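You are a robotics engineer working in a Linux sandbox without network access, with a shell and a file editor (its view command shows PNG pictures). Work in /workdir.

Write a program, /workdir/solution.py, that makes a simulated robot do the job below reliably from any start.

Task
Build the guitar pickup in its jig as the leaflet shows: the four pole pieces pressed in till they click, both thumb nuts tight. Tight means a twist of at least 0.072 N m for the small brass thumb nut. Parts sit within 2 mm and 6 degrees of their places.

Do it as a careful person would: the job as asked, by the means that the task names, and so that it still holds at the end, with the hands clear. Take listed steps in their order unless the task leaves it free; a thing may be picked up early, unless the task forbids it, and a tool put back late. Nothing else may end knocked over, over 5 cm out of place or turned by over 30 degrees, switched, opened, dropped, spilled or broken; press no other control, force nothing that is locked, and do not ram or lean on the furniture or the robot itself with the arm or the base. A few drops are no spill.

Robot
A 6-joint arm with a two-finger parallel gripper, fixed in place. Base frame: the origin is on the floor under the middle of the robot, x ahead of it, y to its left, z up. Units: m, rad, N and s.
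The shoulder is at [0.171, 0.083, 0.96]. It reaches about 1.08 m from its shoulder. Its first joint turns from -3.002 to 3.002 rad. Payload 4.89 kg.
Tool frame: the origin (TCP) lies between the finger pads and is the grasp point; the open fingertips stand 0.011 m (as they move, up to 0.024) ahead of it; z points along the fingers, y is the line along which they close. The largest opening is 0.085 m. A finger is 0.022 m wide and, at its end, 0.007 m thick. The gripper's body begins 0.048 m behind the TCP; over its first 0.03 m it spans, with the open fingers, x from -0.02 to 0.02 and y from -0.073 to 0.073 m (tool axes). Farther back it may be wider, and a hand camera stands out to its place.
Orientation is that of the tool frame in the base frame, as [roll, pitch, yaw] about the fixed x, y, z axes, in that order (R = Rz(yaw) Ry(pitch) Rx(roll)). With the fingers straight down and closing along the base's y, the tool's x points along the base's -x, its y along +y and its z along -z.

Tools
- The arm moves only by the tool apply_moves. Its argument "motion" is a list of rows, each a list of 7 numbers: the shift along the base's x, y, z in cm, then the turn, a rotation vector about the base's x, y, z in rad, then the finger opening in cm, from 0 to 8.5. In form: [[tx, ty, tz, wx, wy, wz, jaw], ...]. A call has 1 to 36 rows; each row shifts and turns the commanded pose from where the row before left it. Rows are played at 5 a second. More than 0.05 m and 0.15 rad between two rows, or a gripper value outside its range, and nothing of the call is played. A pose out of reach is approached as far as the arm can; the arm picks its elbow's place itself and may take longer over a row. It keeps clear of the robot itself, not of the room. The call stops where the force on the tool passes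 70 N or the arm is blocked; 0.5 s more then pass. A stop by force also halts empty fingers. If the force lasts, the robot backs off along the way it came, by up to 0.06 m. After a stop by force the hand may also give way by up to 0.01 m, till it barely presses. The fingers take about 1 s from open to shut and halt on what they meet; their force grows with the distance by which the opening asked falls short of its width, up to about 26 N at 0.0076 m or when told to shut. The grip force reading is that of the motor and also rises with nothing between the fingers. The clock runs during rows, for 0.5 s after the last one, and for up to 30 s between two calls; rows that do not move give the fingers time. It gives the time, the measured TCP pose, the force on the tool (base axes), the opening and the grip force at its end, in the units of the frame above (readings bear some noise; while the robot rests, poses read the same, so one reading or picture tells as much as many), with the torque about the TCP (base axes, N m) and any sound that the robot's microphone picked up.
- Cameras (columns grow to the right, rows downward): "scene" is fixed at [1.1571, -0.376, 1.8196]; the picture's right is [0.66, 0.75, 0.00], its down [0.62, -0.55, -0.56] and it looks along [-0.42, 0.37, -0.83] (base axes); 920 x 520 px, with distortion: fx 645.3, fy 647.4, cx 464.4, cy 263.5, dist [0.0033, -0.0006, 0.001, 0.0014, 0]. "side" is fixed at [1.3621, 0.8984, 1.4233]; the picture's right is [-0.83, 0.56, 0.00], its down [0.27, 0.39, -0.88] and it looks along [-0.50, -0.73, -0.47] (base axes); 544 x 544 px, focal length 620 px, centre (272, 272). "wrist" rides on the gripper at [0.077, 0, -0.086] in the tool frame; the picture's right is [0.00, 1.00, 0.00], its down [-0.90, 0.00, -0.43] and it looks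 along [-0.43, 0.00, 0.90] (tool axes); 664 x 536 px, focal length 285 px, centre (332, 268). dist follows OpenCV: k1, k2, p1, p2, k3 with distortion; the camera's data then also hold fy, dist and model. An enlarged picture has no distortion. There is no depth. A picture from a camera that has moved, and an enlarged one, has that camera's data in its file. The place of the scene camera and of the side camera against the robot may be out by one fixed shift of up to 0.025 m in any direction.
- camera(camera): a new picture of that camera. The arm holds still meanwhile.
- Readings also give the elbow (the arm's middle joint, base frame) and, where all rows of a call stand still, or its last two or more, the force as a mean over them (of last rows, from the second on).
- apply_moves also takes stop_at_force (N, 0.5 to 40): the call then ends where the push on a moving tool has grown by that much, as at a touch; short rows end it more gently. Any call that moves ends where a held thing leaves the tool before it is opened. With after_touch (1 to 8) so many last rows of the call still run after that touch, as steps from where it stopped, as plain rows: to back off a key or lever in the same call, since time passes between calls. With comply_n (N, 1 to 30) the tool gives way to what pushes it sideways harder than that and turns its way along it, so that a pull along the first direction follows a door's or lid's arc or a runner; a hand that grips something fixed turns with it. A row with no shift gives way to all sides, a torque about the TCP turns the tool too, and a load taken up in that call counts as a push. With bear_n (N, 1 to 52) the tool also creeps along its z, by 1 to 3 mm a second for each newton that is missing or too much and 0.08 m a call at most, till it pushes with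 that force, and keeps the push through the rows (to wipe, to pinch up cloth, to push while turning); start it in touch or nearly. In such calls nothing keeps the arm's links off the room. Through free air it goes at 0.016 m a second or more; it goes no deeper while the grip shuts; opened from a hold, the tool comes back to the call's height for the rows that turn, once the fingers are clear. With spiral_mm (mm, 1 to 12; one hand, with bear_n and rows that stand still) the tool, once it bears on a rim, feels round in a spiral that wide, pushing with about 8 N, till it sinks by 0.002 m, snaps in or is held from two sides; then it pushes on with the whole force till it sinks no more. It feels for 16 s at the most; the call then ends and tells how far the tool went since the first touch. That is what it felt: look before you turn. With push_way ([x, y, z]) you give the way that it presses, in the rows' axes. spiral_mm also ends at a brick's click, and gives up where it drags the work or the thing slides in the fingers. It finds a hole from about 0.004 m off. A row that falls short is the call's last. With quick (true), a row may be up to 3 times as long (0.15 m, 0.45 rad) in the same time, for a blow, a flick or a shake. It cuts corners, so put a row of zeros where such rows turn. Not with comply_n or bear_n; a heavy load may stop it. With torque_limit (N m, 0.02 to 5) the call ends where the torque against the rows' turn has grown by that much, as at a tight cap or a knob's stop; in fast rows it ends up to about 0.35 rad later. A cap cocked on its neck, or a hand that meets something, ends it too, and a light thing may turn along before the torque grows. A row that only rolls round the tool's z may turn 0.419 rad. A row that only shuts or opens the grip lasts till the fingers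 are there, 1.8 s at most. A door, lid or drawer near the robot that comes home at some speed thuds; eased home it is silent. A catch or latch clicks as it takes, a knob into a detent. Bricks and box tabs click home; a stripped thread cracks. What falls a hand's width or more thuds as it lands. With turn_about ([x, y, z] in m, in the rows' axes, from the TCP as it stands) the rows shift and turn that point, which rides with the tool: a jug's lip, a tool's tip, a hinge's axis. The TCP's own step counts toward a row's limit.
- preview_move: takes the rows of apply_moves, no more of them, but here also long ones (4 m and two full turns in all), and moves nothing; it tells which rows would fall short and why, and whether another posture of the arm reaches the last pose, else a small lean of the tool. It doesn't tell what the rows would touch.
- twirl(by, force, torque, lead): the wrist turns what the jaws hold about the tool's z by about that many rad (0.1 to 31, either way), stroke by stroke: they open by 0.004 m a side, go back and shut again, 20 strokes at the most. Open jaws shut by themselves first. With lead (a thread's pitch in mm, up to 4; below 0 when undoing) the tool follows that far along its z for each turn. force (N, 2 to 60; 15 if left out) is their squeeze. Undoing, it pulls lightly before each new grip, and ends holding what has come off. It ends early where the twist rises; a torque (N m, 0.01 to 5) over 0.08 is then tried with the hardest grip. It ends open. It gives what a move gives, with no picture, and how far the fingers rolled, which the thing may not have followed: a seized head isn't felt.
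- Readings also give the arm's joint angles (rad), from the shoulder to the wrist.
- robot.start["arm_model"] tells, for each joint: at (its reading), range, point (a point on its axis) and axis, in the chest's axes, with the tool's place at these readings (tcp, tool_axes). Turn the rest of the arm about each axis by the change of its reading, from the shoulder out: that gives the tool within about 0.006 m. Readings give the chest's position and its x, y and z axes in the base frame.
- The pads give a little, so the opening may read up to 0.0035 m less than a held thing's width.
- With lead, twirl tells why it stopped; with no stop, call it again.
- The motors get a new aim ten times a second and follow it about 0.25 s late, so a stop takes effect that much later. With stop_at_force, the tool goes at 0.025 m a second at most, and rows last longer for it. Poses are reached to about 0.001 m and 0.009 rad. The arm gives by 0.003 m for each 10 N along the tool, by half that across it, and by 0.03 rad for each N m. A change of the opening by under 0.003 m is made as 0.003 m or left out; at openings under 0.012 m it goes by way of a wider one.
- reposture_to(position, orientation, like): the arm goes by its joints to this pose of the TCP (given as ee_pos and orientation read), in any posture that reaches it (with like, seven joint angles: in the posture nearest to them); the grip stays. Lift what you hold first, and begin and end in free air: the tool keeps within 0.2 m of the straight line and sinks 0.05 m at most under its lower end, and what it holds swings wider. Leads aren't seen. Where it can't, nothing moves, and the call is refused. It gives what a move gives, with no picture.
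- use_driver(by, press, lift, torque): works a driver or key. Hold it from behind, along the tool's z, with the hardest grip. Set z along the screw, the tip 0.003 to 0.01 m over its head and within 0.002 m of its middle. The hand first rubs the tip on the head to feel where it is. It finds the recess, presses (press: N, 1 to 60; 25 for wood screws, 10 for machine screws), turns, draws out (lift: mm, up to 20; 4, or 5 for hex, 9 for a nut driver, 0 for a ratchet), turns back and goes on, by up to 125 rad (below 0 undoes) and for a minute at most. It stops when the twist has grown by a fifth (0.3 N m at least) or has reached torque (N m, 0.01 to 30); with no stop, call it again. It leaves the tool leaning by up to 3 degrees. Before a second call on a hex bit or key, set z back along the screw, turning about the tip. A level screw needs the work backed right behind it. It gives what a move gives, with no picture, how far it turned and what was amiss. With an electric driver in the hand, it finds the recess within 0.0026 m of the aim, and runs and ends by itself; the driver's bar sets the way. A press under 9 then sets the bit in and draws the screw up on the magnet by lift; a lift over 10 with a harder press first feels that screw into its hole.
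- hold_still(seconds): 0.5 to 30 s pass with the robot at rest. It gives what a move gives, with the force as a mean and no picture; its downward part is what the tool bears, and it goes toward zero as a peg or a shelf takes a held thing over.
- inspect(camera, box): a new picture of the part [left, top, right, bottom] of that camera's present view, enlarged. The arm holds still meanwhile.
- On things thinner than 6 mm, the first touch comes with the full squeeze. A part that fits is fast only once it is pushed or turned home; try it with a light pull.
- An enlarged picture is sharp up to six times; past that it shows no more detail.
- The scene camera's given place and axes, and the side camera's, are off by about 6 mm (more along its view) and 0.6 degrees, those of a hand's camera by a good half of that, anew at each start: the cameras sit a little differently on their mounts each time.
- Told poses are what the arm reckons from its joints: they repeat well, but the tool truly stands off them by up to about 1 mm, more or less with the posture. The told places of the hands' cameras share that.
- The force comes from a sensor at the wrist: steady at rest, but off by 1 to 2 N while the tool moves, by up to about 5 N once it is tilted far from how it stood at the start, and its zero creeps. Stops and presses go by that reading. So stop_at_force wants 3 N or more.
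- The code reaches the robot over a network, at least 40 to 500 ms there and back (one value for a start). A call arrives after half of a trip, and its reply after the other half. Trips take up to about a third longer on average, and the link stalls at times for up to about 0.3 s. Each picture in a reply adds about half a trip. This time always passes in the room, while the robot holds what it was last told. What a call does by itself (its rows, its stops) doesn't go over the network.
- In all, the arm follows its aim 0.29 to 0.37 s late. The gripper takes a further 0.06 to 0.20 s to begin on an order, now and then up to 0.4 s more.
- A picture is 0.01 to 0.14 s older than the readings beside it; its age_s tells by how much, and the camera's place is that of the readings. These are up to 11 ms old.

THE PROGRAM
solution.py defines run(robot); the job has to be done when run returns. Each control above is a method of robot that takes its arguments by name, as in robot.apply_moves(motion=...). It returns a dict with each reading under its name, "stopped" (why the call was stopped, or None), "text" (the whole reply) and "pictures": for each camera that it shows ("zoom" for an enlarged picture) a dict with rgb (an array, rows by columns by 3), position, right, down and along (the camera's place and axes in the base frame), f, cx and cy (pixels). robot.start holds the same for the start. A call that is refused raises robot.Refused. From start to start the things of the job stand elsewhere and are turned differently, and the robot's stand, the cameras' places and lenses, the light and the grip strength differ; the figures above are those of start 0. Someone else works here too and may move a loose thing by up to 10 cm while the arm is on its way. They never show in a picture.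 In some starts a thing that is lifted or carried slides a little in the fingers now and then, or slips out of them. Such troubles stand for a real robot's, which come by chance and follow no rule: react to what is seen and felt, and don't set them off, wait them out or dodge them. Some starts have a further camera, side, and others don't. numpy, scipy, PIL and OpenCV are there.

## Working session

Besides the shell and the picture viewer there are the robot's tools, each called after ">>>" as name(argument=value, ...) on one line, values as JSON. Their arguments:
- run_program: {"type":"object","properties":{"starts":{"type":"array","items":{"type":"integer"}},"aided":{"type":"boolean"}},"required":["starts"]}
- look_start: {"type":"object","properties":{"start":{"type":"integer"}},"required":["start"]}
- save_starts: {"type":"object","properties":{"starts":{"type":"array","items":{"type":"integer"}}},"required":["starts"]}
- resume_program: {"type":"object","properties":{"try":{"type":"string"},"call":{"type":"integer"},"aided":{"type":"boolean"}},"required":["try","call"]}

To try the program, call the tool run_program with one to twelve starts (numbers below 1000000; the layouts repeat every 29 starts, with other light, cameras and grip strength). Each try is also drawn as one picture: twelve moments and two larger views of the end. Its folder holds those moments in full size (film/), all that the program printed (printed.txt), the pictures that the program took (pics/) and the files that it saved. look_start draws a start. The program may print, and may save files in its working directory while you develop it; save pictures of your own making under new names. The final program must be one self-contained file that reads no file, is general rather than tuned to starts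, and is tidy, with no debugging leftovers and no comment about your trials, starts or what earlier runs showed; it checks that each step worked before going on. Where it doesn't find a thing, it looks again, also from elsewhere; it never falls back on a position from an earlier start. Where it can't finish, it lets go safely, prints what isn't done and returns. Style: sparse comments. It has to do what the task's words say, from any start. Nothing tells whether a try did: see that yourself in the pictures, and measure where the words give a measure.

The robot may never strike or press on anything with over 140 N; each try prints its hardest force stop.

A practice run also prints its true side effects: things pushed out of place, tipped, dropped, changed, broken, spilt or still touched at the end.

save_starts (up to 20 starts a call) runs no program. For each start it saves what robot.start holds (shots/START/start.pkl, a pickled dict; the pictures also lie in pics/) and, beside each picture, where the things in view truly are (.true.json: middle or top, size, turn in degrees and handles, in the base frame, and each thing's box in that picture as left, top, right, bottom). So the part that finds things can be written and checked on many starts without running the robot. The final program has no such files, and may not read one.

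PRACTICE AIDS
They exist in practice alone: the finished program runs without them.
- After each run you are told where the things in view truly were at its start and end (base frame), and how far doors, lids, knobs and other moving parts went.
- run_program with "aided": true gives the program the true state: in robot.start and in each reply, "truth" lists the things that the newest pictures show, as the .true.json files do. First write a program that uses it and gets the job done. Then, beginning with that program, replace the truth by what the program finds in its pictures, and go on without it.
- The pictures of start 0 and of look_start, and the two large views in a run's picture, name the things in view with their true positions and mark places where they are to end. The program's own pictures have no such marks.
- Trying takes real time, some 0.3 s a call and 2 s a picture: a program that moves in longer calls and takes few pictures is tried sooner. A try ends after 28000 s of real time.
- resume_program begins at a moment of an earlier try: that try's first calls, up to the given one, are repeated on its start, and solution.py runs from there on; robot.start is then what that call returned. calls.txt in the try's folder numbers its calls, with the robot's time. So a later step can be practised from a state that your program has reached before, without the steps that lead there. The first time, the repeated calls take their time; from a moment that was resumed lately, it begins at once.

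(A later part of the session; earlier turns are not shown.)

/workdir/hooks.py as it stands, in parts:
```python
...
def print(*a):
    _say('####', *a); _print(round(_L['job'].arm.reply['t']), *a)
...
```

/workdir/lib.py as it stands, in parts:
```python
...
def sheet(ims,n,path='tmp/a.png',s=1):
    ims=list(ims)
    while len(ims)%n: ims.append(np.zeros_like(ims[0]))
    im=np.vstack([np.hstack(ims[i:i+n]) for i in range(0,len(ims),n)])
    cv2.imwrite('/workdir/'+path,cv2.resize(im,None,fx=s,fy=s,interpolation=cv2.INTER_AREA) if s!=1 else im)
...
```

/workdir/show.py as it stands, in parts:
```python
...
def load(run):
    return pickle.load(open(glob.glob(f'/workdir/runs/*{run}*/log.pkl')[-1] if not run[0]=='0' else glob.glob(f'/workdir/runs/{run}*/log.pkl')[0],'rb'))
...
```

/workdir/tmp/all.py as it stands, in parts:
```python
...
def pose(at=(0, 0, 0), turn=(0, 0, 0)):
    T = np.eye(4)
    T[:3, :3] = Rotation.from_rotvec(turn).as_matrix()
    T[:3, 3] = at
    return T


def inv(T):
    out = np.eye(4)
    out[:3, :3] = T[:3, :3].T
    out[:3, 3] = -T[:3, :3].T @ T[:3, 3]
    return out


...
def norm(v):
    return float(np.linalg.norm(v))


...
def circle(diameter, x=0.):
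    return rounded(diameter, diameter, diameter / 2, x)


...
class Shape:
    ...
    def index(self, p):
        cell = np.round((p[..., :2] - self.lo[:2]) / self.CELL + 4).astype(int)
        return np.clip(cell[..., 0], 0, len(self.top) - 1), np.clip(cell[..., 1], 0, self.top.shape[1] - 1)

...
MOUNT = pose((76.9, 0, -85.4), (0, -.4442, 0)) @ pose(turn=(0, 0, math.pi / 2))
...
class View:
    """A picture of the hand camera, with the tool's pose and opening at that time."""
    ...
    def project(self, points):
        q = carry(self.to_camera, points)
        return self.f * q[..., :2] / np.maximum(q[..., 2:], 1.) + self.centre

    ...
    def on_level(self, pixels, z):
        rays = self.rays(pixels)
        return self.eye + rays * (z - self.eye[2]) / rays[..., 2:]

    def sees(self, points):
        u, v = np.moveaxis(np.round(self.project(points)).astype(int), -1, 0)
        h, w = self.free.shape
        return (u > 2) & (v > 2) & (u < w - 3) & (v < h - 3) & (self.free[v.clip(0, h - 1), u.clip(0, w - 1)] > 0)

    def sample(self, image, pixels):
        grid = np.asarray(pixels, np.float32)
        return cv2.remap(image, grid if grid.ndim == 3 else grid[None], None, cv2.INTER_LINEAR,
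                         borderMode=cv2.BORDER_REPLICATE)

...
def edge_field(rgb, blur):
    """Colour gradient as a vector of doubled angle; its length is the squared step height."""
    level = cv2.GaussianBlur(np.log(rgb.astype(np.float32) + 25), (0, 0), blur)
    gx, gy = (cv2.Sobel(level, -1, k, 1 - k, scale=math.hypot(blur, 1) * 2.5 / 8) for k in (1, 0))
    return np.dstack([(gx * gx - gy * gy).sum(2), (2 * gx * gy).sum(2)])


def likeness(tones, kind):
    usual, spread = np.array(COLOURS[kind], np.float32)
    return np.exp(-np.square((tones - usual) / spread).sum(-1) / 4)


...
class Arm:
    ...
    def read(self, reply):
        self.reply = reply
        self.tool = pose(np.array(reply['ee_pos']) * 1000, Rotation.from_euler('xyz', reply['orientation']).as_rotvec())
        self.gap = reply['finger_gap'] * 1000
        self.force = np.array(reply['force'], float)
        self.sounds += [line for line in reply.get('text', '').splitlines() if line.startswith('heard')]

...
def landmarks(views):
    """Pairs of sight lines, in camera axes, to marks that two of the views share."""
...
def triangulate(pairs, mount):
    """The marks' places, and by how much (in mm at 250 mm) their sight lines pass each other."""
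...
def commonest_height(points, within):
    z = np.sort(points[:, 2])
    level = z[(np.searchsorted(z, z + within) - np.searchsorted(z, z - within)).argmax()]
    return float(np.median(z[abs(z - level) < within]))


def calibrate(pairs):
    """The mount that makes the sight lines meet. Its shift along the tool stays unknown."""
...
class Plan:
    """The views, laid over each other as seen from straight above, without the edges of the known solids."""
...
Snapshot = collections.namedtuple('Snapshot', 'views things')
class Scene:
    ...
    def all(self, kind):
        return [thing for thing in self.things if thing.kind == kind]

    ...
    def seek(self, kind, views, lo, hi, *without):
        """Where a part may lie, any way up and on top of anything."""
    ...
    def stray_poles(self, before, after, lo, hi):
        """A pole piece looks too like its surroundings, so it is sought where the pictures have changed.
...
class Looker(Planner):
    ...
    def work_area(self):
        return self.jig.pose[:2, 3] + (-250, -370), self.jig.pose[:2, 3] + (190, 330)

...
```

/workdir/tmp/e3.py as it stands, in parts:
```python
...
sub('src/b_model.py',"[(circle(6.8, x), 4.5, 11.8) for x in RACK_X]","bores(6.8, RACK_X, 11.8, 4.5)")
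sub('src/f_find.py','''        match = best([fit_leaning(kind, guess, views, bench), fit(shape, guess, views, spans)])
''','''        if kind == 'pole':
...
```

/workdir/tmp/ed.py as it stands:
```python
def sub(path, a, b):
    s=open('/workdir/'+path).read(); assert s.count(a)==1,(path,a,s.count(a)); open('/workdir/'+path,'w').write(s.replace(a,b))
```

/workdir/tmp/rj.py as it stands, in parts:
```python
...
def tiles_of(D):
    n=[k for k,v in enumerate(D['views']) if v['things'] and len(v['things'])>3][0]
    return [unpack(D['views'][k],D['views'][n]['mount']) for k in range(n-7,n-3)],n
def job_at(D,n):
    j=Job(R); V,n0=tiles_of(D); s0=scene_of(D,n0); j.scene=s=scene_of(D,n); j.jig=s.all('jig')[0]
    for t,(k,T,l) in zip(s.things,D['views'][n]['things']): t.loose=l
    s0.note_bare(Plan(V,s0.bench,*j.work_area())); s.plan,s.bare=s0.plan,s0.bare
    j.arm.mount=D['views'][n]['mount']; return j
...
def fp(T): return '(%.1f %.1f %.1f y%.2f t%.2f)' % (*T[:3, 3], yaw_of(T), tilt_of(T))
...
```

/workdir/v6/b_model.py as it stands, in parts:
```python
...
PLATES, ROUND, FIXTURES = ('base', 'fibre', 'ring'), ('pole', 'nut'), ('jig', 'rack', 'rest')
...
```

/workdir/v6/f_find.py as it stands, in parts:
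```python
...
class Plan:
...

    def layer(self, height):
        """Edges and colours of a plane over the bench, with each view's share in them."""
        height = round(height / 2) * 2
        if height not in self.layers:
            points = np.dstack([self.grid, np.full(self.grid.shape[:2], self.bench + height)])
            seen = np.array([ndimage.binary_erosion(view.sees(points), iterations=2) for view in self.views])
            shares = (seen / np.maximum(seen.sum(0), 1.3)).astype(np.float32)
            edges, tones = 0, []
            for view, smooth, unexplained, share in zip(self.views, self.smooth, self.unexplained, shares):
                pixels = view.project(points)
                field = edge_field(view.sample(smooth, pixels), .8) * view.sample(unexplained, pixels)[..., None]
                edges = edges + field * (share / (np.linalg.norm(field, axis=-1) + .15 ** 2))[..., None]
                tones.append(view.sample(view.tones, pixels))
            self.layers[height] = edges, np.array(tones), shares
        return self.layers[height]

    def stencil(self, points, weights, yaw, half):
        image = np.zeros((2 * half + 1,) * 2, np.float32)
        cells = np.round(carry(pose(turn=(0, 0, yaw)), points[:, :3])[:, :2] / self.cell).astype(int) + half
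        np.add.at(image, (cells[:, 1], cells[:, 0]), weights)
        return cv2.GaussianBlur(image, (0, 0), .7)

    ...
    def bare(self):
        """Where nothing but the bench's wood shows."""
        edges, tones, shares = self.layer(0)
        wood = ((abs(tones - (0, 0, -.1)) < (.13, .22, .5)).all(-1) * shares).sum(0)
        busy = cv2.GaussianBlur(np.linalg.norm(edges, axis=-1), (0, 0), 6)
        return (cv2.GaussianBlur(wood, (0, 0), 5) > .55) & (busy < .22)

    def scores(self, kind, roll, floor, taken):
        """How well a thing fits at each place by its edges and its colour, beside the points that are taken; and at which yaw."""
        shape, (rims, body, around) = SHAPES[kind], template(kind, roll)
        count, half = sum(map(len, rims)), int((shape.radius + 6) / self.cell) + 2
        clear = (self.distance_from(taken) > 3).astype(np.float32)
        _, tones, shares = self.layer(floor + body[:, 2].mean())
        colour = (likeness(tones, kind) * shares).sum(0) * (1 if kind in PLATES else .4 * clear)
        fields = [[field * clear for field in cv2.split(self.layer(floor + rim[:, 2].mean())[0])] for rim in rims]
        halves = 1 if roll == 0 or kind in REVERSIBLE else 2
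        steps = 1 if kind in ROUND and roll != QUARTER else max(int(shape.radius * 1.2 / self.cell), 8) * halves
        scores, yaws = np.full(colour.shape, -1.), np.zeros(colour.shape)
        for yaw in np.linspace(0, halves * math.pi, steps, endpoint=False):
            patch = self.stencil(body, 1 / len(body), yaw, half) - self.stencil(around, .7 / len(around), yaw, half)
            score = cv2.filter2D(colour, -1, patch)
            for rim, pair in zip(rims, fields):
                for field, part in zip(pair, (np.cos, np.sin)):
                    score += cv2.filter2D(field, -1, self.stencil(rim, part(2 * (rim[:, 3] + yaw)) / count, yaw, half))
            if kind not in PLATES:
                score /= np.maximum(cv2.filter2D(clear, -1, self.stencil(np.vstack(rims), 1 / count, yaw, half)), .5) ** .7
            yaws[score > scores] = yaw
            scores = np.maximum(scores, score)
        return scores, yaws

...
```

View /workdir/tmp/a.png

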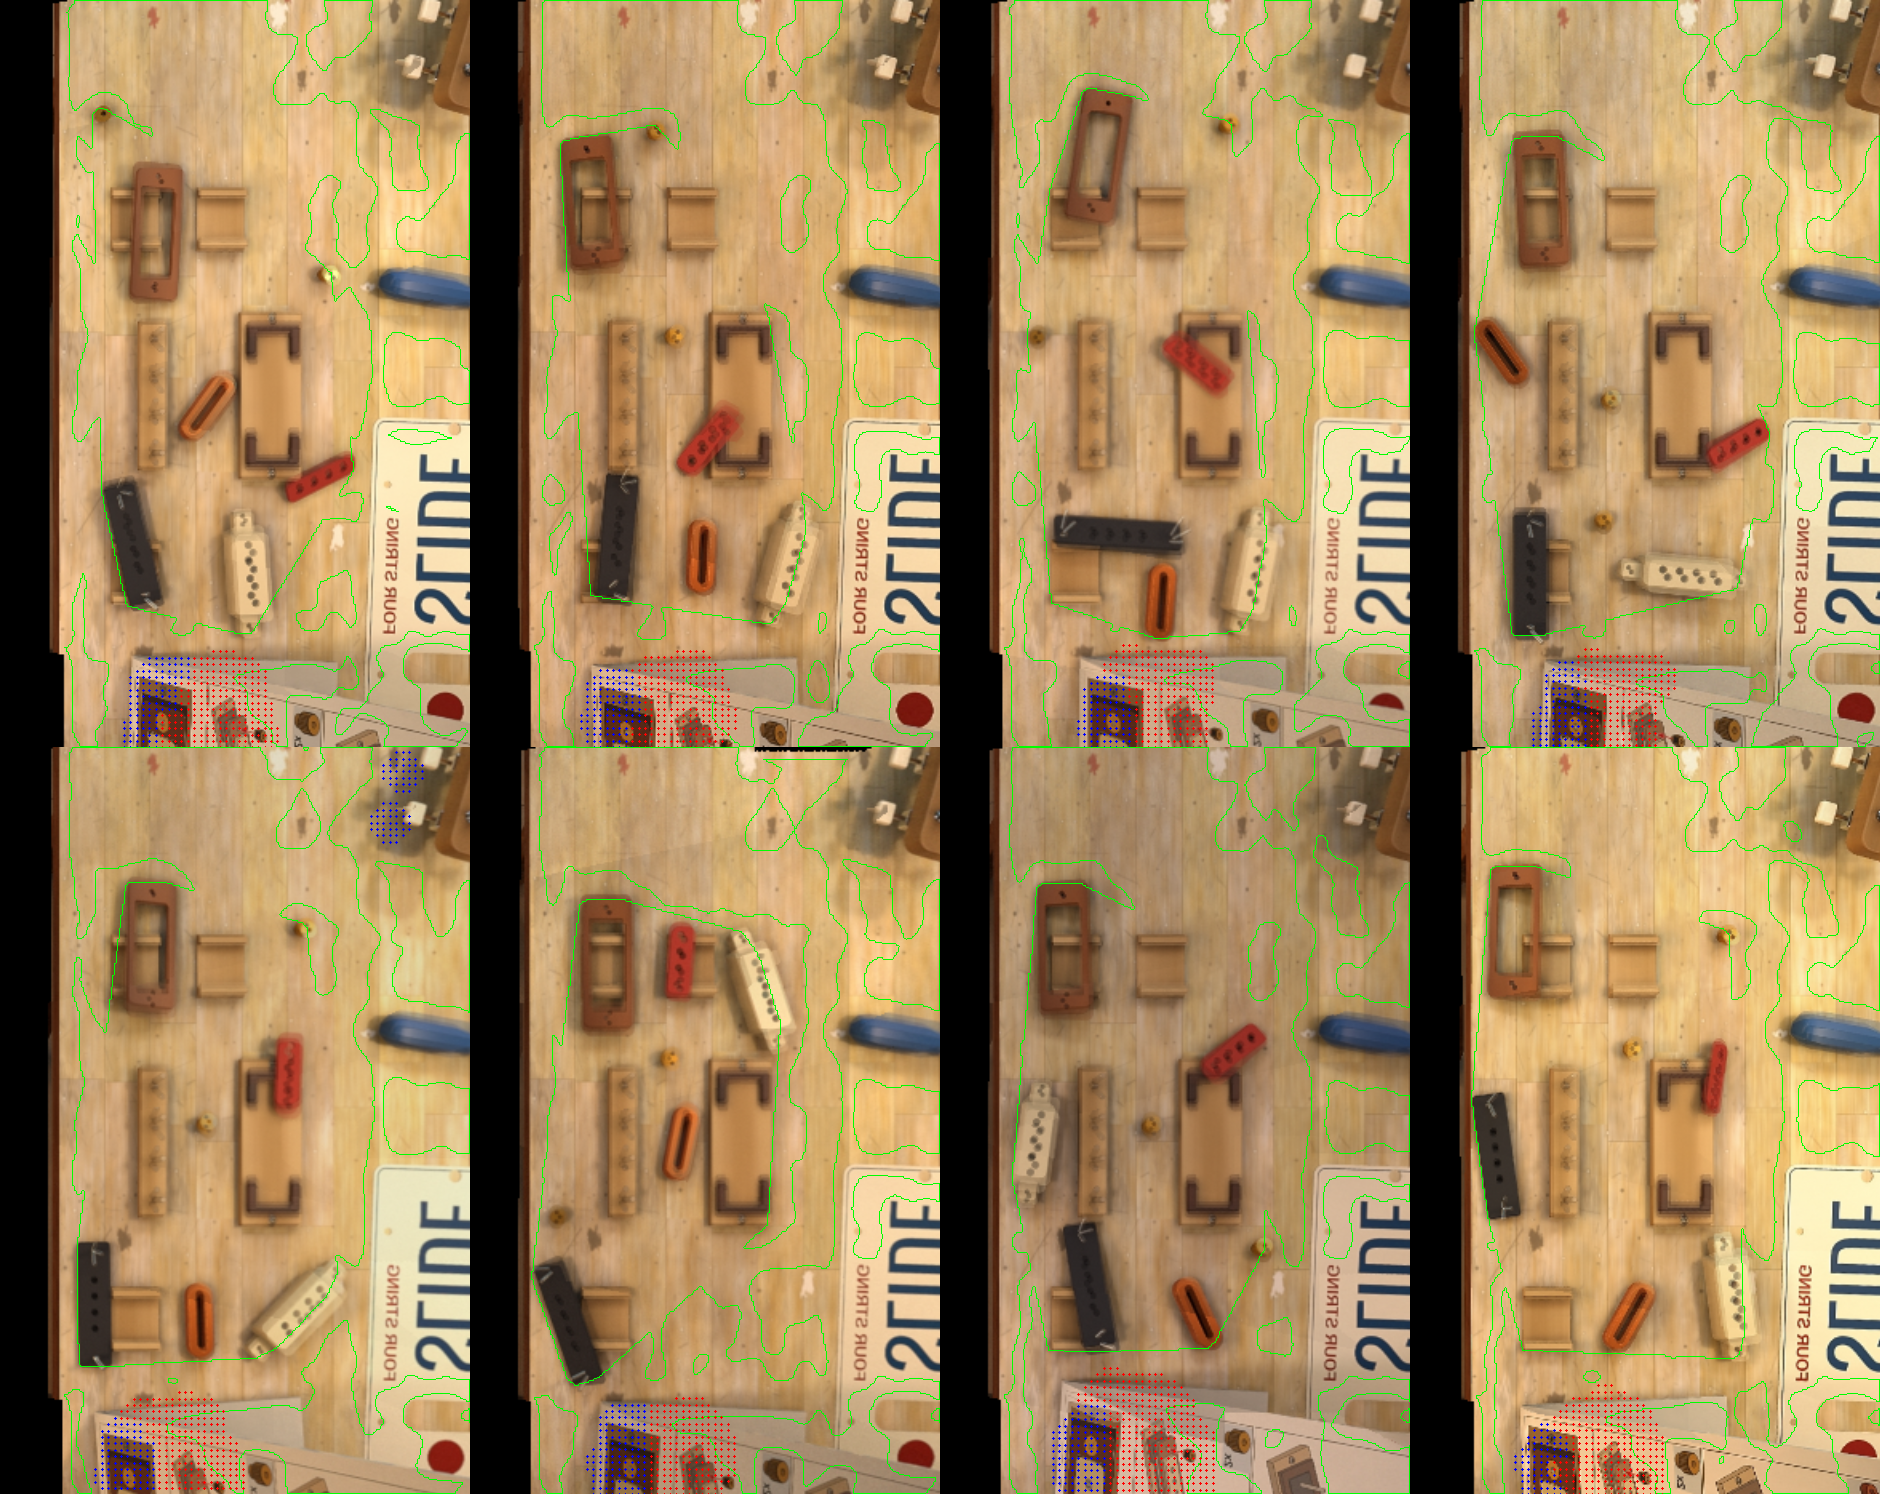

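```bash
cd /workdir/tmp && cat > mem.py <<'EOF'
from rj import *
import resource
def peak(): return resource.getrusage(resource.RUSAGE_SELF).ru_maxrss//1024
D=load('032_start350'); V,n=tiles_of(D); k=len(D['views'])-1; j=job_at(D,k); s=j.scene
del D
print('start',peak())
for kind in sys.argv[1:]:
    t=time.process_time()
    if kind=='pole':
        R=list(s.stray_poles(Snapshot(V[:3]+V[:3],[]),Snapshot(V[1:]+V[1:],[]),*j.work_area())); print(kind,peak(),'MB',time.process_time()-t); continue
    R=sorted(s.seek(kind,V,*j.work_area(),*s.all(kind)),key=lambda m:-m.score-m.colour/2); print(kind,peak(),'MB %.0fs'%(time.process_time()-t),[(fp(m.pose),round(m.score,2)) for m in R[:3]])
EOF
export OMP_NUM_THREADS=1; python mem.py nut & python mem.py base pole; wait; cat ../src/a_geom.py | sed -n 1,200p
```

```text
start 220
base 518 MB 47s [('(597.5 215.9 860.2 y1.55 t0.00)', np.float64(0.74)), ('(597.5 215.9 860.2 y1.55 t0.00)', np.float64(0.74)), ('(593.4 214.9 881.2 y1.56 t2.84)', np.float64(0.38))]
pole 518 MB 1.2579664429999937
start 219
nut 1231 MB 63s [('(698.1 47.7 860.2 y-1.86 t0.00)', np.float64(0.68)), ('(698.1 47.7 860.2 y-1.86 t0.00)', np.float64(0.68)), ('(789.0 -134.6 860.2 y-1.96 t0.00)', np.float64(0.67))]
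"""Builds a guitar pickup in its jig. Lengths are in mm, poses are 4x4 matrices in the base frame."""
import collections
import contextlib
import functools
import itertools
import math

import cv2
import numpy as np
from scipy import ndimage
from scipy.optimize import least_squares
from scipy.spatial import cKDTree
from scipy.spatial.distance import cdist
from scipy.spatial.transform import Rotation

UP = np.array([0., 0., 1.])


# ---------------------------------------------------------------- geometry

def pose(at=(0, 0, 0), turn=(0, 0, 0)):
    T = np.eye(4)
    T[:3, :3] = Rotation.from_rotvec(turn).as_matrix()
    T[:3, 3] = at
    return T


def inv(T):
    out = np.eye(4)
    out[:3, :3] = T[:3, :3].T
    out[:3, 3] = -T[:3, :3].T @ T[:3, 3]
    return out


def carry(T, points):
    return np.asarray(points, float) @ T[:3, :3].T + T[:3, 3]


def shifted(T, by):
    return pose(by) @ T


def turned(T, turn, about=None):
    about = T[:3, 3] if about is None else np.asarray(about, float)
    return pose(about, turn) @ pose(-about) @ T


def rotvec(T):
    return Rotation.from_matrix(T[:3, :3]).as_rotvec()


def difference(A, B):
    """Shift and turn, in base axes, that lead from B to A."""
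    return np.r_[A[:3, 3] - B[:3, 3], rotvec(A @ inv(B))]


def norm(v):
    return float(np.linalg.norm(v))


def unit(v):
    return v / (np.linalg.norm(v, axis=-1, keepdims=True) + 1e-12)


def yaw_of(T):
    return math.atan2(T[1, 0], T[0, 0])


def tilt_of(T):
    return math.acos(np.clip(T[2, 2], -1, 1))


def wrap(angle, period=2 * math.pi):
    return (angle + period / 2) % period - period / 2


def turn_between(a, b):
    axis = np.cross(a, b)
    return unit(axis) * math.atan2(norm(axis), np.dot(a, b))


def rounded(length, width, radius=0., x=0., y=0.):
    corners = []
    for k, (sx, sy) in enumerate(((1, 1), (-1, 1), (-1, -1), (1, -1))):
        a = (k + np.linspace(0, 1, 7 if radius else 1)) * math.pi / 2
        corners.append(np.c_[x + sx * (length / 2 - radius) + radius * np.cos(a),
                             y + sy * (width / 2 - radius) + radius * np.sin(a)])
    return np.vstack(corners)


def circle(diameter, x=0.):
    return rounded(diameter, diameter, diameter / 2, x)


def trace(outline, step):
    """Evenly spread points of a closed outline, with their tangents."""
    ring = np.vstack([outline, outline[:1]])
    run = np.r_[0, np.cumsum(np.linalg.norm(np.diff(ring, axis=0), axis=1))]
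    count = max(20, round(run[-1] / step))
    at = (np.arange(count) + .5) * run[-1] / count
    here, ahead, behind = (np.c_[np.interp((at + d) % run[-1], run, ring[:, 0]),
                                 np.interp((at + d) % run[-1], run, ring[:, 1])] for d in (0, .3, -.3))
    return here, unit(ahead - behind)


class Shape:
    """A solid of upright prisms and holes (outline, foot, top), rods (x, diameter, foot, top) and hollows (outline, top)."""
    CELL = .25

    def __init__(self, prisms, holes=(), rods=(), hollows=(), step=2.):
        self.rods = rods
        solids = list(prisms) + [(circle(d, x), z0, z1) for x, d, z0, z1 in rods]
        corners = np.vstack([o for o, _, _ in solids])
        self.lo = np.r_[corners.min(0), min(s[1] for s in solids)]
        self.hi = np.r_[corners.max(0), max(s[2] for s in solids)]
        self.middle = (self.lo + self.hi) / 2
        self.radius = norm(self.hi - self.lo) / 2
        size = np.ceil((self.hi - self.lo)[:2] / self.CELL).astype(int) + 9
        self.foot, self.top = np.full(size, np.inf), np.full(size, -np.inf)
        for outline, z0, z1 in solids:
            inner = self._cells(outline)
            self.foot[inner] = np.minimum(self.foot[inner], z0)
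            self.top[inner] = np.maximum(self.top[inner], z1)
        for outline, z0, _ in holes:
            self.top[self._cells(outline)] = z0
        for outline, z1 in hollows:
            self.foot[self._cells(outline)] = z1
        self.core = ndimage.minimum_filter(self.top, 3)
        edges = []
        rims = [(o, z, face) for o, z0, z1 in prisms for z, face in ((z1, 1), (z0, -1))]
        rims += [(o[::-1], z1, 1) for o, _, z1 in holes] + [(o[::-1], 0, -1) for o, _ in hollows]
        rims += [(o[::-1], self.foot[self.index(o.mean(0))], -1) for o, z0, _ in holes if z0 == 0]
        for outline, z, face in rims:
            p, t = trace(outline, step)
            flat = np.zeros(len(p))
            edges.append(np.c_[p, flat + z, t, flat, t[:, 1], -t[:, 0], flat, flat + face])
        edges = np.vstack(edges)
        free = ~self.inside(edges[:, :3] + .8 * edges[:, 6:9] - .3 * edges[:, 9:] * UP)
        self.edges = edges[free & (edges[:, 2] > self.foot[self.index(edges[:, :3] - .8 * edges[:, 6:9])] - .1)]
        self.cloud = self._surface(solids)
        self.body = self._interior()

    def _cells(self, outline):
        mask = np.zeros(self.top.shape, np.uint8)
        corners = ((outline - self.lo[:2]) / self.CELL + 4)[:, ::-1]
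        return cv2.fillPoly(mask, [np.round(corners * 16).astype(np.int32)], 1, shift=4) > 0

    def index(self, p):
        cell = np.round((p[..., :2] - self.lo[:2]) / self.CELL + 4).astype(int)
        return np.clip(cell[..., 0], 0, len(self.top) - 1), np.clip(cell[..., 1], 0, self.top.shape[1] - 1)

    def _surface(self, solids):
        walls = [np.c_[p, np.full(len(p), z)] for outline, z0, z1 in solids for p in [trace(outline, 2.)[0]]
                 for z in np.linspace(z0, z1, 2 + int((z1 - z0) / 4))]
        grid = np.stack(np.meshgrid(*(np.arange(self.lo[k] + 1.5, self.hi[k], 3.) for k in (0, 1))), -1).reshape(-1, 2)
        foot, top = self.foot[self.index(grid)], self.top[self.index(grid)]
        return np.vstack(walls + [np.c_[grid, z][top > foot] for z in (foot, top)] + [self.edges[self.edges[:, 9] > 0, :3]])

    def _interior(self, depth=1.1, count=800):
        points = np.random.default_rng(0).uniform(self.lo, self.hi, (40 * count, 3))
        around = depth * np.vstack([np.eye(3), -np.eye(3)])
        return points[self.inside(points[:, None] + around).all(1)][:count]

    def inside(self, p):
        cell = self.index(p)
        return (p[..., 2] < self.core[cell] - .2) & (p[..., 2] > self.foot[cell] + .05)

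    def hides(self, points, eye):
        """Which of the points this solid hides from the eye; all in its own frame."""
        way = unit(eye - points)
        with np.errstate(divide='ignore', invalid='ignore'):
            a, b = (self.lo - points) / way, (self.hi - points) / way
        near = np.fmax(np.fmin(a, b).max(1), .5)
        far = np.fmax(a, b).min(1)
        hidden = far > near
        reach = near[hidden, None] + (far - near)[hidden, None] * np.linspace(.02, .98, 14)
        hidden[hidden] = self.inside(points[hidden, None] + reach[..., None] * way[hidden, None]).any(1)
        return hidden

    def contour(self, eye):
        """Points and tangents of the edges that show from the eye."""
        p, t, side, face = self.edges[:, :3], self.edges[:, 3:6], self.edges[:, 6:9], self.edges[:, 9]
        way = unit(eye - p)
        shows = ((way * side).sum(1) > .05) | (way[:, 2] * face > 0)
        points, tangents = [p[shows]], [t[shows]]
        for x, diameter, z0, z1 in self.rods:
            axis = np.array([[x, 0, z] for z in np.arange(z0 + 1.5, z1 - 1, 1.5)])
            across = unit(np.cross(UP, eye - axis[0])) * diameter / 2
            points += [axis + across, axis - across]
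            tangents.append(np.tile(UP, (2 * len(axis), 1)))
        points, tangents = np.vstack(points), np.vstack(tangents)
        shows = ~self.hides(points, eye)
        return points[shows], tangents[shows]
```

```bash
cd /workdir && python - <<'EOF'
import sys; sys.path.insert(0,'tmp')
from ed import sub
s=open('src/f_find.py').read()
a=s.index('    def layer(self, height):'); b=s.index('    def stencil(')
s=s[:a]+'''    def sightings(self, height):
        """For each view, the pixels that show a plane over the bench, and the view's share in each."""
        points = np.dstack([self.grid, np.full(self.grid.shape[:2], self.bench + height)])
        seen = np.array([ndimage.binary_erosion(view.sees(points), iterations=2) for view in self.views], np.float32)
        return ((view.project(points), share) for view, share in zip(self.views, seen / np.maximum(seen.sum(0), 1.3)))

    def edges(self, height):
        height = round(height / 2) * 2
        if height not in self.layers:
            edges = 0
            for view, smooth, unexplained, (pixels, share) in zip(self.views, self.smooth, self.unexplained, self.sightings(height)):
                field = edge_field(view.sample(smooth, pixels), .8) * view.sample(unexplained, pixels)[..., None]
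                edges = edges + field * (share / (np.linalg.norm(field, axis=-1) + .15 ** 2))[..., None]
            self.layers[height] = edges
        return self.layers[height]

    def colour(self, height, rating):
        return sum(rating(view.sample(view.tones, pixels)) * share for view, (pixels, share) in zip(self.views, self.sightings(height)))

'''+s[b:]
open('src/f_find.py','w').write(s)
sub('src/f_find.py','''        edges, tones, shares = self.layer(0)
        wood = ((abs(tones - (0, 0, -.1)) < (.13, .22, .5)).all(-1) * shares).sum(0)
        busy = cv2.GaussianBlur(np.linalg.norm(edges, axis=-1), (0, 0), 6)
''','''        wood = self.colour(0, lambda tones: (abs(tones - (0, 0, -.1)) < (.13, .22, .5)).all(-1))
        busy = cv2.GaussianBlur(np.linalg.norm(self.edges(0), axis=-1), (0, 0), 6)
''')
sub('src/f_find.py','''        _, tones, shares = self.layer(floor + body[:, 2].mean())
        colour = (likeness(tones, kind) * shares).sum(0) * (1 if kind in PLATES else .4 * clear)
        fields = [[field * clear for field in cv2.split(self.layer(floor + rim[:, 2].mean())[0])] for rim in rims]
''','''        colour = self.colour(floor + body[:, 2].mean(), lambda tones: likeness(tones, kind)) * (1 if kind in PLATES else .4 * clear)
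        fields = [[field * clear for field in cv2.split(self.edges(floor + rim[:, 2].mean()))] for rim in rims]
''')
sub('src/f_find.py','''np.full(colour.shape, -1.), np.zeros(colour.shape)''','''np.full_like(colour, -1), np.zeros_like(colour)''')
EOF
cd tmp; export OMP_NUM_THREADS=1; python mem.py nut & python mem.py base pole; wait; cat ../src/b_model.py
```

```text
start 199
base 253 MB 44s [('(597.5 215.9 860.2 y1.55 t0.00)', np.float64(0.74)), ('(597.5 215.9 860.2 y1.55 t0.00)', np.float64(0.74)), ('(593.4 214.9 881.2 y1.56 t2.84)', np.float64(0.38))]
pole 255 MB 1.0842813740000068
start 199
nut 459 MB 66s [('(698.1 47.7 860.2 y-1.86 t0.00)', np.float64(0.68)), ('(698.1 47.7 860.2 y-1.86 t0.00)', np.float64(0.68)), ('(789.0 -134.6 860.2 y-1.96 t0.00)', np.float64(0.67))]


# ---------------------------------------------------------------- the hand

def tip_reach(gap):
    """How far the fingertips stand ahead of the TCP."""
    return math.sqrt(56. ** 2 - (gap / 2 - 6.8) ** 2) - 31.9


def hand_outline(gap):
    """Corner pairs of boxes, in the tool frame, that cover what the camera sees of the hand."""
    tip, inner = tip_reach(gap), gap / 2
    boxes = [((-11.7, inner - .3, tip - 38), (11.7, inner + 8, tip + 2)),
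             ((-9, inner + 6, tip - 38), (9, inner + 16, tip - 9)),
             ((-18, inner + 1, tip - 52), (18, inner + 32, tip - 35)),
             ((-20, min(inner, 20), -75), (20, max(inner + 33, 61), tip - 50))]
    boxes += [((lo[0], -hi[1], lo[2]), (hi[0], -lo[1], hi[2])) for lo, hi in boxes]
    return boxes + [((-32, -38, -90), (32, 38, -52))]


def hand_steps(shut, wide):
    """The hand's underside while the fingers go from one opening to the other: x from and to, |y| from and to, z."""
    tip, inner, outer = tip_reach(shut), shut / 2, wide / 2
    return np.array([(-11, 11, inner, outer + 6.8, tip), (-11, 11, inner, outer + 12.3, tip - 5.3),
                     (-11, 11, inner, outer + 17, tip - 15), (-20, 20, -9, outer + 33, tip - 35),
                     (-22, 22, -9, max(outer + 33, 60), -46), (-42, 42, -9, 45, -74), (0, 105, -9, 45, -60)])


@functools.cache
def underside(shut, wide):
    def spread(a, b):
        return np.linspace(a, b, 2 + int((b - a) / 10))

    return np.array([(x, side * y, z) for x0, x1, y0, y1, z in hand_steps(shut, wide)
                     for x in spread(x0, x1) for y in spread(max(y0, 0), y1) for side in (1, -1)])


def hand_points(tool, shut, wide):
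    return carry(tool, underside(round(shut), round(wide)))


def headroom(tool, points, shut, wide, margin):
    """How far the hand can advance along its fingers before it comes to one of the points."""
    x, y, z = carry(inv(tool), points).T
    y, room = abs(y), 999.
    for x0, x1, y0, y1, bottom in hand_steps(shut, wide):
        under = (x > x0 - margin) & (x < x1 + margin) & (y > y0 - margin) & (y < y1 + margin)
        room = min(room, z[under].min(initial=999.) - bottom)
    return room


MOUNT = pose((76.9, 0, -85.4), (0, -.4442, 0)) @ pose(turn=(0, 0, math.pi / 2))
DOWN = pose(turn=(0, math.pi, 0))


def hand_pose(at, yaw=0., lean=(0, 0, 0)):
    """Fingers down; at yaw 0 the camera is on the robot's side."""
    return pose(at, lean) @ pose(turn=(0, 0, yaw)) @ DOWN


def yaw_and_lean(T):
    lean = turn_between(UP, -T[:3, 2])
    return yaw_of(pose(turn=-lean) @ T @ inv(DOWN)), lean


def between(A, B, share):
    return hand_pose(*(a + (b - a) * share for a, b in zip((A[:3, 3], *yaw_and_lean(A)), (B[:3, 3], *yaw_and_lean(B)))))


# ---------------------------------------------------------------- the things

NAMES = {'base': 'base plate', 'pole': 'pole piece', 'coil': 'coil', 'fibre': 'fibre plate', 'cover': 'cover',
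         'ring': 'mounting ring', 'nut': 'thumb nut', 'rack': 'rack of pole pieces'}
POLE_X, STUD_X, RACK_X = (-22.5, -7.5, 7.5, 22.5), (-50, 50), (-54, -18, 18, 54)


def bores(diameter, places, top, foot=0):
    return [(circle(diameter, x), foot, top) for x in places]


def bracket(side):
    return side * np.array([(34.2, -23.9), (66.9, -23.9), (66.9, 23.9), (34.2, 23.9),
                            (34.2, 15.8), (58.8, 15.8), (58.8, -15.8), (34.2, -15.8)])


SHAPES = {
    'base': Shape([(rounded(116, 30, 3), 0, 4.9)], bores(6.5, POLE_X, 4.9, 1), [(x, 4, 4.9, 30) for x in STUD_X]),
    'pole': Shape([(circle(4.4), 0, 26)], rods=[(0, 6, .5, 25.5)]),
    'coil': Shape([(rounded(68.6, 21.7, 10.85), 0, 11)], [(rounded(53, 7.8, 3.9), 0, 11)]),
    'fibre': Shape([(rounded(69, 22, 5.2), 0, 3)], bores(7.15, POLE_X, 3)),
    'cover': Shape([(rounded(79, 29.6, 5), 0, 21.5), (rounded(114, 16, 3), 0, 12)],
                   bores(7.35, POLE_X, 21.5) + bores(4.9, STUD_X, 12), hollows=[(rounded(73, 24.2, 3), 18.5)]),
    'ring': Shape([(rounded(124, 46, 6), 0, 5)], [(rounded(80.6, 31.3, 2), 0, 5)] + bores(5, STUD_X, 5)),
    'nut': Shape([(circle(14.5), 4.7, 13.8), (circle(9), 0, 4.7)], bores(4.6, [0], 13.8),
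                 [(0, 14.5, 4.7, 13.8), (0, 9, 0, 4.7)]),
    'stud': Shape([(circle(4), 7.9, 8)], rods=[(0, 4, 0, 7.9)]),
    'jig': Shape([(rounded(155.3, 55.7), 0, 7.8)] + [(bracket(side), 7.8, 12.4) for side in (1, -1)]),
    'rack': Shape([(rounded(140, 24), 0, 11.8)], bores(6.8, RACK_X, 11.8, 4.5)),
    'rest': Shape([(rounded(58, 44), 0, 2.8)] + [(rounded(7.8, 44, 0, x), 2.8, 9.9) for x in (-24, 24)]),
}
SHAPES['jig'].body = SHAPES['jig'].body[SHAPES['jig'].body[:, 2] > 8]

# Colour against the bench's wood, as logs of red to green, green to blue and brightness; then the spread of each.
COLOURS = {
    'base': ((-.08, -.25, -1.13), (.06, .1, .35)),
    'pole': ((-.05, -.17, -.5), (.07, .12, .45)),
    'coil': ((.53, .52, -.8), (.15, .2, .55)),
    'fibre': ((.85, -.08, -1.), (.15, .12, .45)),
    'cover': ((-.05, -.02, .2), (.06, .07, .18)),
    'ring': ((.31, .11, -.69), (.08, .11, .3)),
    'nut': ((.15, .58, -.15), (.12, .2, .6)),
    'jig': ((.14, -.1, -.9), (.08, .1, .35)),
    'rack': ((.09, .14, -.18), (.05, .07, .2)),
    'rest': ((.07, .12, -.1), (.05, .07, .2)),
}
PLATES, ROUND, FIXTURES = ('base', 'fibre', 'ring'), ('pole', 'nut'), ('jig', 'rack', 'rest')
REVERSIBLE = ('pole', 'coil', 'fibre', 'ring')
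QUARTER = math.pi / 2

# The rolls about its own x at which a part may come to rest, and from how far past such a roll it falls back to it.
LIES = {'base': (0, 2.11, math.pi), 'pole': (0, QUARTER), 'coil': (0, QUARTER), 'fibre': (0, QUARTER),
        'cover': (0, QUARTER, math.pi), 'ring': (0, QUARTER), 'nut': (0, QUARTER, math.pi)}
TIPS = {'base': 1.15, 'pole': 0, 'coil': .85, 'fibre': 1.1, 'cover': .7, 'ring': 1.1, 'nut': 0}


def lowest(shape, T):
    return carry(T, shape.cloud)[:, 2].min()


@functools.cache
def resting(kind, roll):
    """A thing's pose where it lies at that roll on the plane z = 0, with its middle over the origin."""
    T = pose(turn=(roll, 0, 0))
    return shifted(T, -np.r_[carry(T, SHAPES[kind].middle)[:2], lowest(SHAPES[kind], T)])


def end_for_end(kind, T):
    return T @ turned(np.eye(4), (0, math.pi, 0), SHAPES[kind].middle)


def tidied(kind, T):
    """Of the poses that look alike, the most upright one, with its y pointing upward if it has toppled."""
    if kind in REVERSIBLE and T[2, 2] < 0:
        T = end_for_end(kind, T)
    return T @ pose(turn=(0, 0, math.atan2(-T[2, 0], T[2, 1]) if kind in ROUND else math.pi * (T[2, 1] < -.5)))


def nearest_lie(kind, T):
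    return min(LIES.get(kind, (0,)), key=lambda roll: abs(roll - tilt_of(T)))


class Hold:
    """Two faces to grip; their frame lies midway between their upper brims, with y across them."""

    def __init__(self, brim, width, half_length, height, overlap=0., roll=0., turn=0., cost=0.):
        self.frame = pose(brim, (-roll, 0, 0)) @ pose(turn=(0, 0, turn))
        self.width, self.half_length, self.height, self.depth, self.cost = width, half_length, height, height + overlap, cost


HOLDS = {
    'base': [Hold((0, 0, 4.9), 30, 55, 4.9, .5), Hold((0, 15, 2.45), 4.9, 35, 12, roll=QUARTER),
             Hold((0, 0, 0), 30, 55, 4.9, 2, math.pi)]
    + [Hold((x, 0, 30), 4, 2, 13, turn=QUARTER, cost=4) for x in STUD_X],
    'pole': [Hold((0, 0, 26), 6, 2, 9), Hold((0, 0, 13), 6, 11, 3, .5, QUARTER, QUARTER),
             Hold((0, 1, 13), 26, 1, 3, 1.5, QUARTER, cost=1)],
    'coil': [Hold((0, 0, 11), 21.7, 23, 8), Hold((0, 0, 11), 68.6, 2, 8, turn=QUARTER, cost=.7),
             Hold((0, 10.85, 5.5), 11, 23, 10, roll=QUARTER)],
    'fibre': [Hold((0, 0, 3), 22, 29, 3, .7), Hold((0, 0, 3), 69, 6, 3, .7, turn=QUARTER, cost=.7),
              Hold((0, 11, 1.5), 3, 29, 8, roll=QUARTER)],
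    'cover': [Hold((0, 0, 21.5), 29.6, 34, 12.5), Hold((0, 0, 21.5), 79, 9, 8, turn=QUARTER, cost=3),
              Hold((0, 14.8, 10.75), 21.5, 34, 12, roll=QUARTER), Hold((0, 0, 0), 29.6, 34, 12, roll=math.pi)],
    'ring': [Hold((0, 0, 5), 46, 56, 5, .7), Hold((0, 23, 2.5), 5, 56, 9, roll=QUARTER)]
    + [Hold((x, 0, 5), 21.7, 3, 5, .7, turn=QUARTER, cost=3) for x in (-51.15, 51.15)],
    'nut': [Hold((0, 0, 13.8), 14.7, 2, 6.8), Hold((0, 0, 9.2), 14.7, 4, 5, roll=QUARTER, turn=QUARTER),
            Hold((0, 2, 6.9), 13.8, 3, 6, roll=QUARTER, cost=1), Hold((0, 0, 4.7), 14.7, 2, 7, roll=math.pi)],
}

# Where, in a toppled round part's frame, the pads' lower corner goes to turn it by a right angle; and the hand's lean.
CORNERS = {('pole', QUARTER): (0, -3, 20), ('nut', QUARTER): (0, -7.25, 13), ('nut', math.pi): (0, 2.5, 13.8)}
TIPPING_LEAN = 1.

# Height of a part's place over the base plate's underside; how far above that it first meets what guides it;
# and how far above that it may be let go.
Seat = collections.namedtuple('Seat', 'height rim slack')
SEATS = {'base': Seat(0, 4.5, 1.8), 'pole': Seat(1, 4, 3.1), 'coil': Seat(5, 22, 4), 'fibre': Seat(16, 11, 3),
         'cover': Seat(5, 25, 1.8), 'ring': Seat(17, 13, 3), 'nut': Seat(22, 8, 6.2)}
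JIG_FLOOR, POLE_IN_RACK = 8.1, 4.5
```

```bash
cd /workdir/tmp && cat > un.py <<'EOF'
from rj import *
import json,os
def uviews(run,ns=None,mount=MOUNT):
    F=sorted(glob.glob(f'/workdir/runs/{run}/pics/*_zoom.png')); out={}
    for k,f in enumerate(F):
        n=int(os.path.basename(f).split('_')[0])
        if (n in ns if ns is not None else k<13):
            p=json.load(open(f[:-3]+'json')); p['rgb']=cv2.imread(f)[...,::-1].copy()
            axes=Rotation.from_matrix(np.array([p[k] for k in ('right','down','along')]).T)
            out[n]=View(p,pose(np.array(p['position'])*1000,axes.as_rotvec())@inv(MOUNT),85,mount)
    return list(out.values())
def gauge(run):
    V=uviews(run); pairs=landmarks(V); m=calibrate(pairs); marks,mis=triangulate(pairs,m)
    return m,commonest_height(marks[abs(mis)<.4],1.5)
def dots(v,P,b):
    im=np.ascontiguousarray(v.rgb[...,::-1])
    col=cv2.applyColorMap(np.clip((P[:,2]-b)/70*255,0,255).astype(np.uint8)[:,None],cv2.COLORMAP_JET)[:,0] if len(P) else []
    for u,c in zip(v.project(P),col): cv2.circle(im,tuple(np.round(u).astype(int)),2,tuple(map(int,c)),-1)
    return im
EOF
cat > sw.py <<'EOF'
from un import *
run='034_start410'; m,b=gauge(run); print(b)
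V=uviews(run,[465,467,469,471],m)
c=np.array([924,-191.]); t=time.process_time()
p=Plan(V,b,c-90,c+90)
H=np.arange(0,72,2)
A=np.array([cv2.GaussianBlur(np.linalg.norm(p.edges(h),axis=-1),(0,0),1.) for h in H]); print(time.process_time()-t)
ims=[dots(v,np.empty((0,3)),b) for v in V]
for th in (.3,.45):
    ok=(A.max(0)>th)&(H[A.argmax(0)]>6); P=np.c_[p.grid[ok],b+H[A.argmax(0)][ok]]
    ims+= [dots(V[k],P,b) for k in (0,2)]
sheet(ims,4,s=.72)
EOF
OMP_NUM_THREADS=1 python sw.py
```

```text
859.7876261203977
0.3612482080000001
```

View /workdir/tmp/a.png

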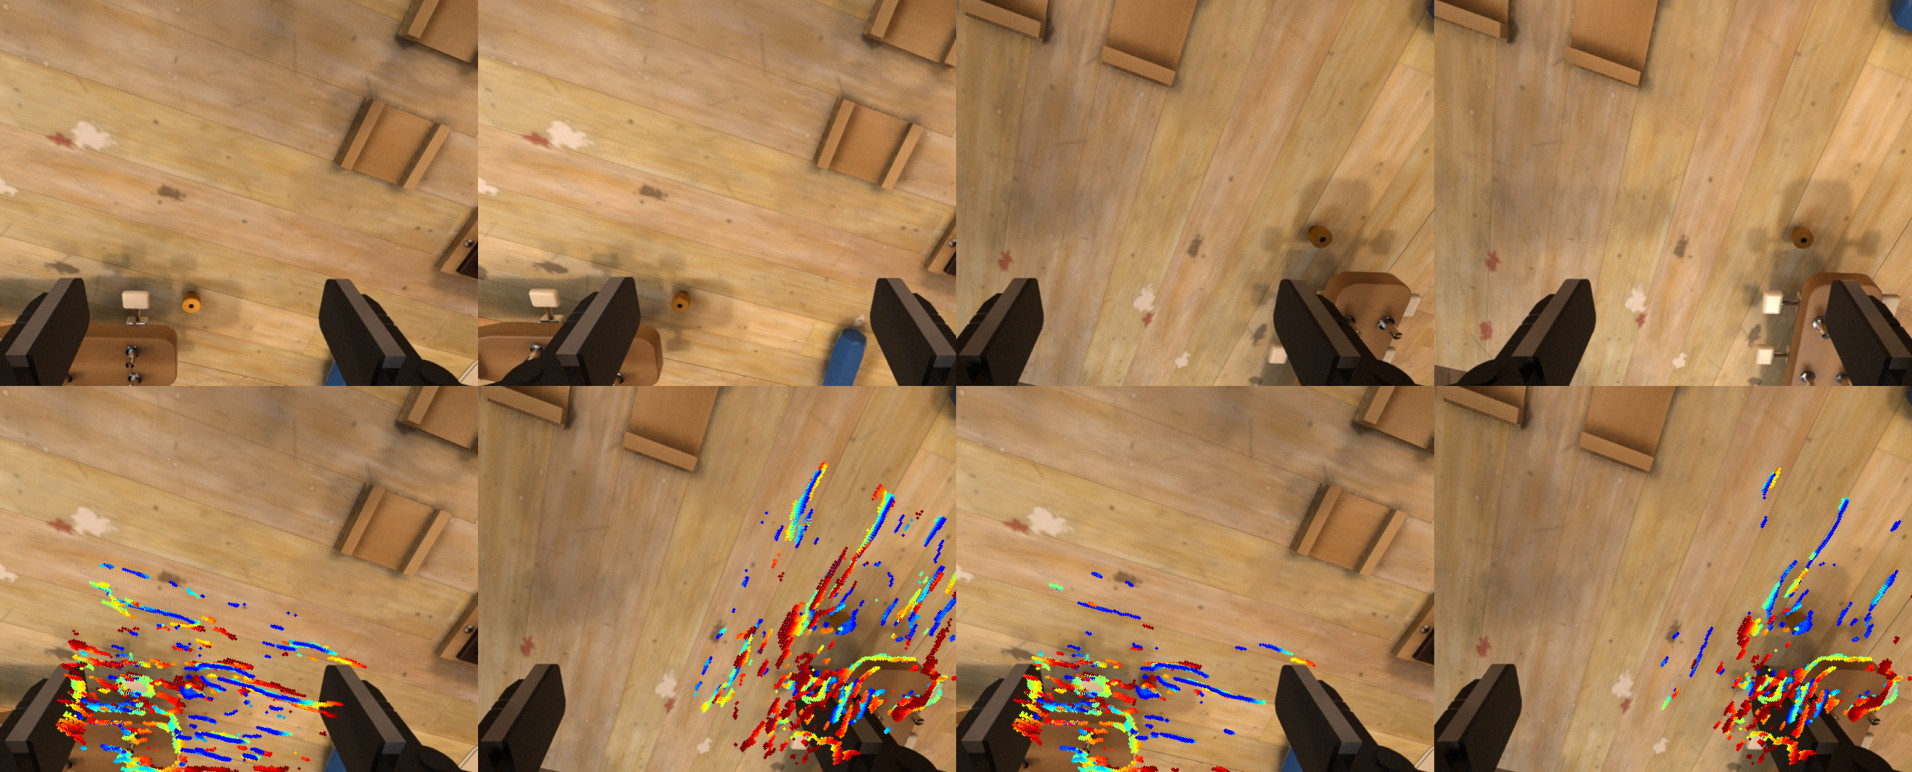

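```bash
cd /workdir/tmp && cat > sw2.py <<'EOF'
from un import *
def raised(views,bench,th=.7,gain=.35,win=3):
    heights=np.arange(0,76,2.5)
    details=[]
    for v in views:
        L=np.log(v.rgb.astype(np.float32)+20); details.append(cv2.GaussianBlur(L,(0,0),1.5)-cv2.GaussianBlur(L,(0,0),5))
    pixels=np.indices(views[0].free.shape)[::-1,::2,::2].transpose(1,2,0)
    out=[]
    for v,d in zip(views,details):
        mine=d[::2,::2]; S=[]
        for h in heights:
            P=v.on_level(pixels,bench+h); a=[];n=0
            for o,e in zip(views,details):
                if o is not v:
                    its=o.sample(e,o.project(P)); seen=o.sees(P)
                    num=cv2.GaussianBlur((2*mine*its).sum(2),(0,0),win); den=cv2.GaussianBlur((mine**2+its**2).sum(2),(0,0),win)+.02**2
                    a.append(num/den*seen); n=n+seen
            S.append(sum(a)/np.maximum(n,2))
        S=np.array(S); k=S.argmax(0)
        rival=np.where(abs(heights[:,None,None]-heights[k])>8,S,-1).max(0)
        ok=(S.max(0)>th)&(S.max(0)-rival>gain)&(heights[k]>6)&(cv2.erode(v.free,None,iterations=8)[::2,::2]>0)&((mine**2).sum(2)>.03**2)
        out.append(v.on_level(pixels[ok],bench+heights[k][ok][:,None]))
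    return np.vstack(out)
if __name__=='__main__':
    run='034_start410'; m,b=gauge(run); print(b)
    V=uviews(run,[465,467,469,471],m)
    ims=[]
    for th,g,w in ((.6,.2,3),(.5,.15,4),(.4,.1,4)):
        t=time.process_time(); P=raised(V,b,th,g,w); print(len(P),time.process_time()-t)
        ims+= [dots(V[k],P[::3],b) for k in (0,3)]
    sheet(ims[::2]+ims[1::2],3,s=.95)
EOF
OMP_NUM_THREADS=1 python sw2.py
```

```text
859.7876261203977
8267 5.166079863999999
9895 5.268033166999999
14448 4.8585401799999985
```

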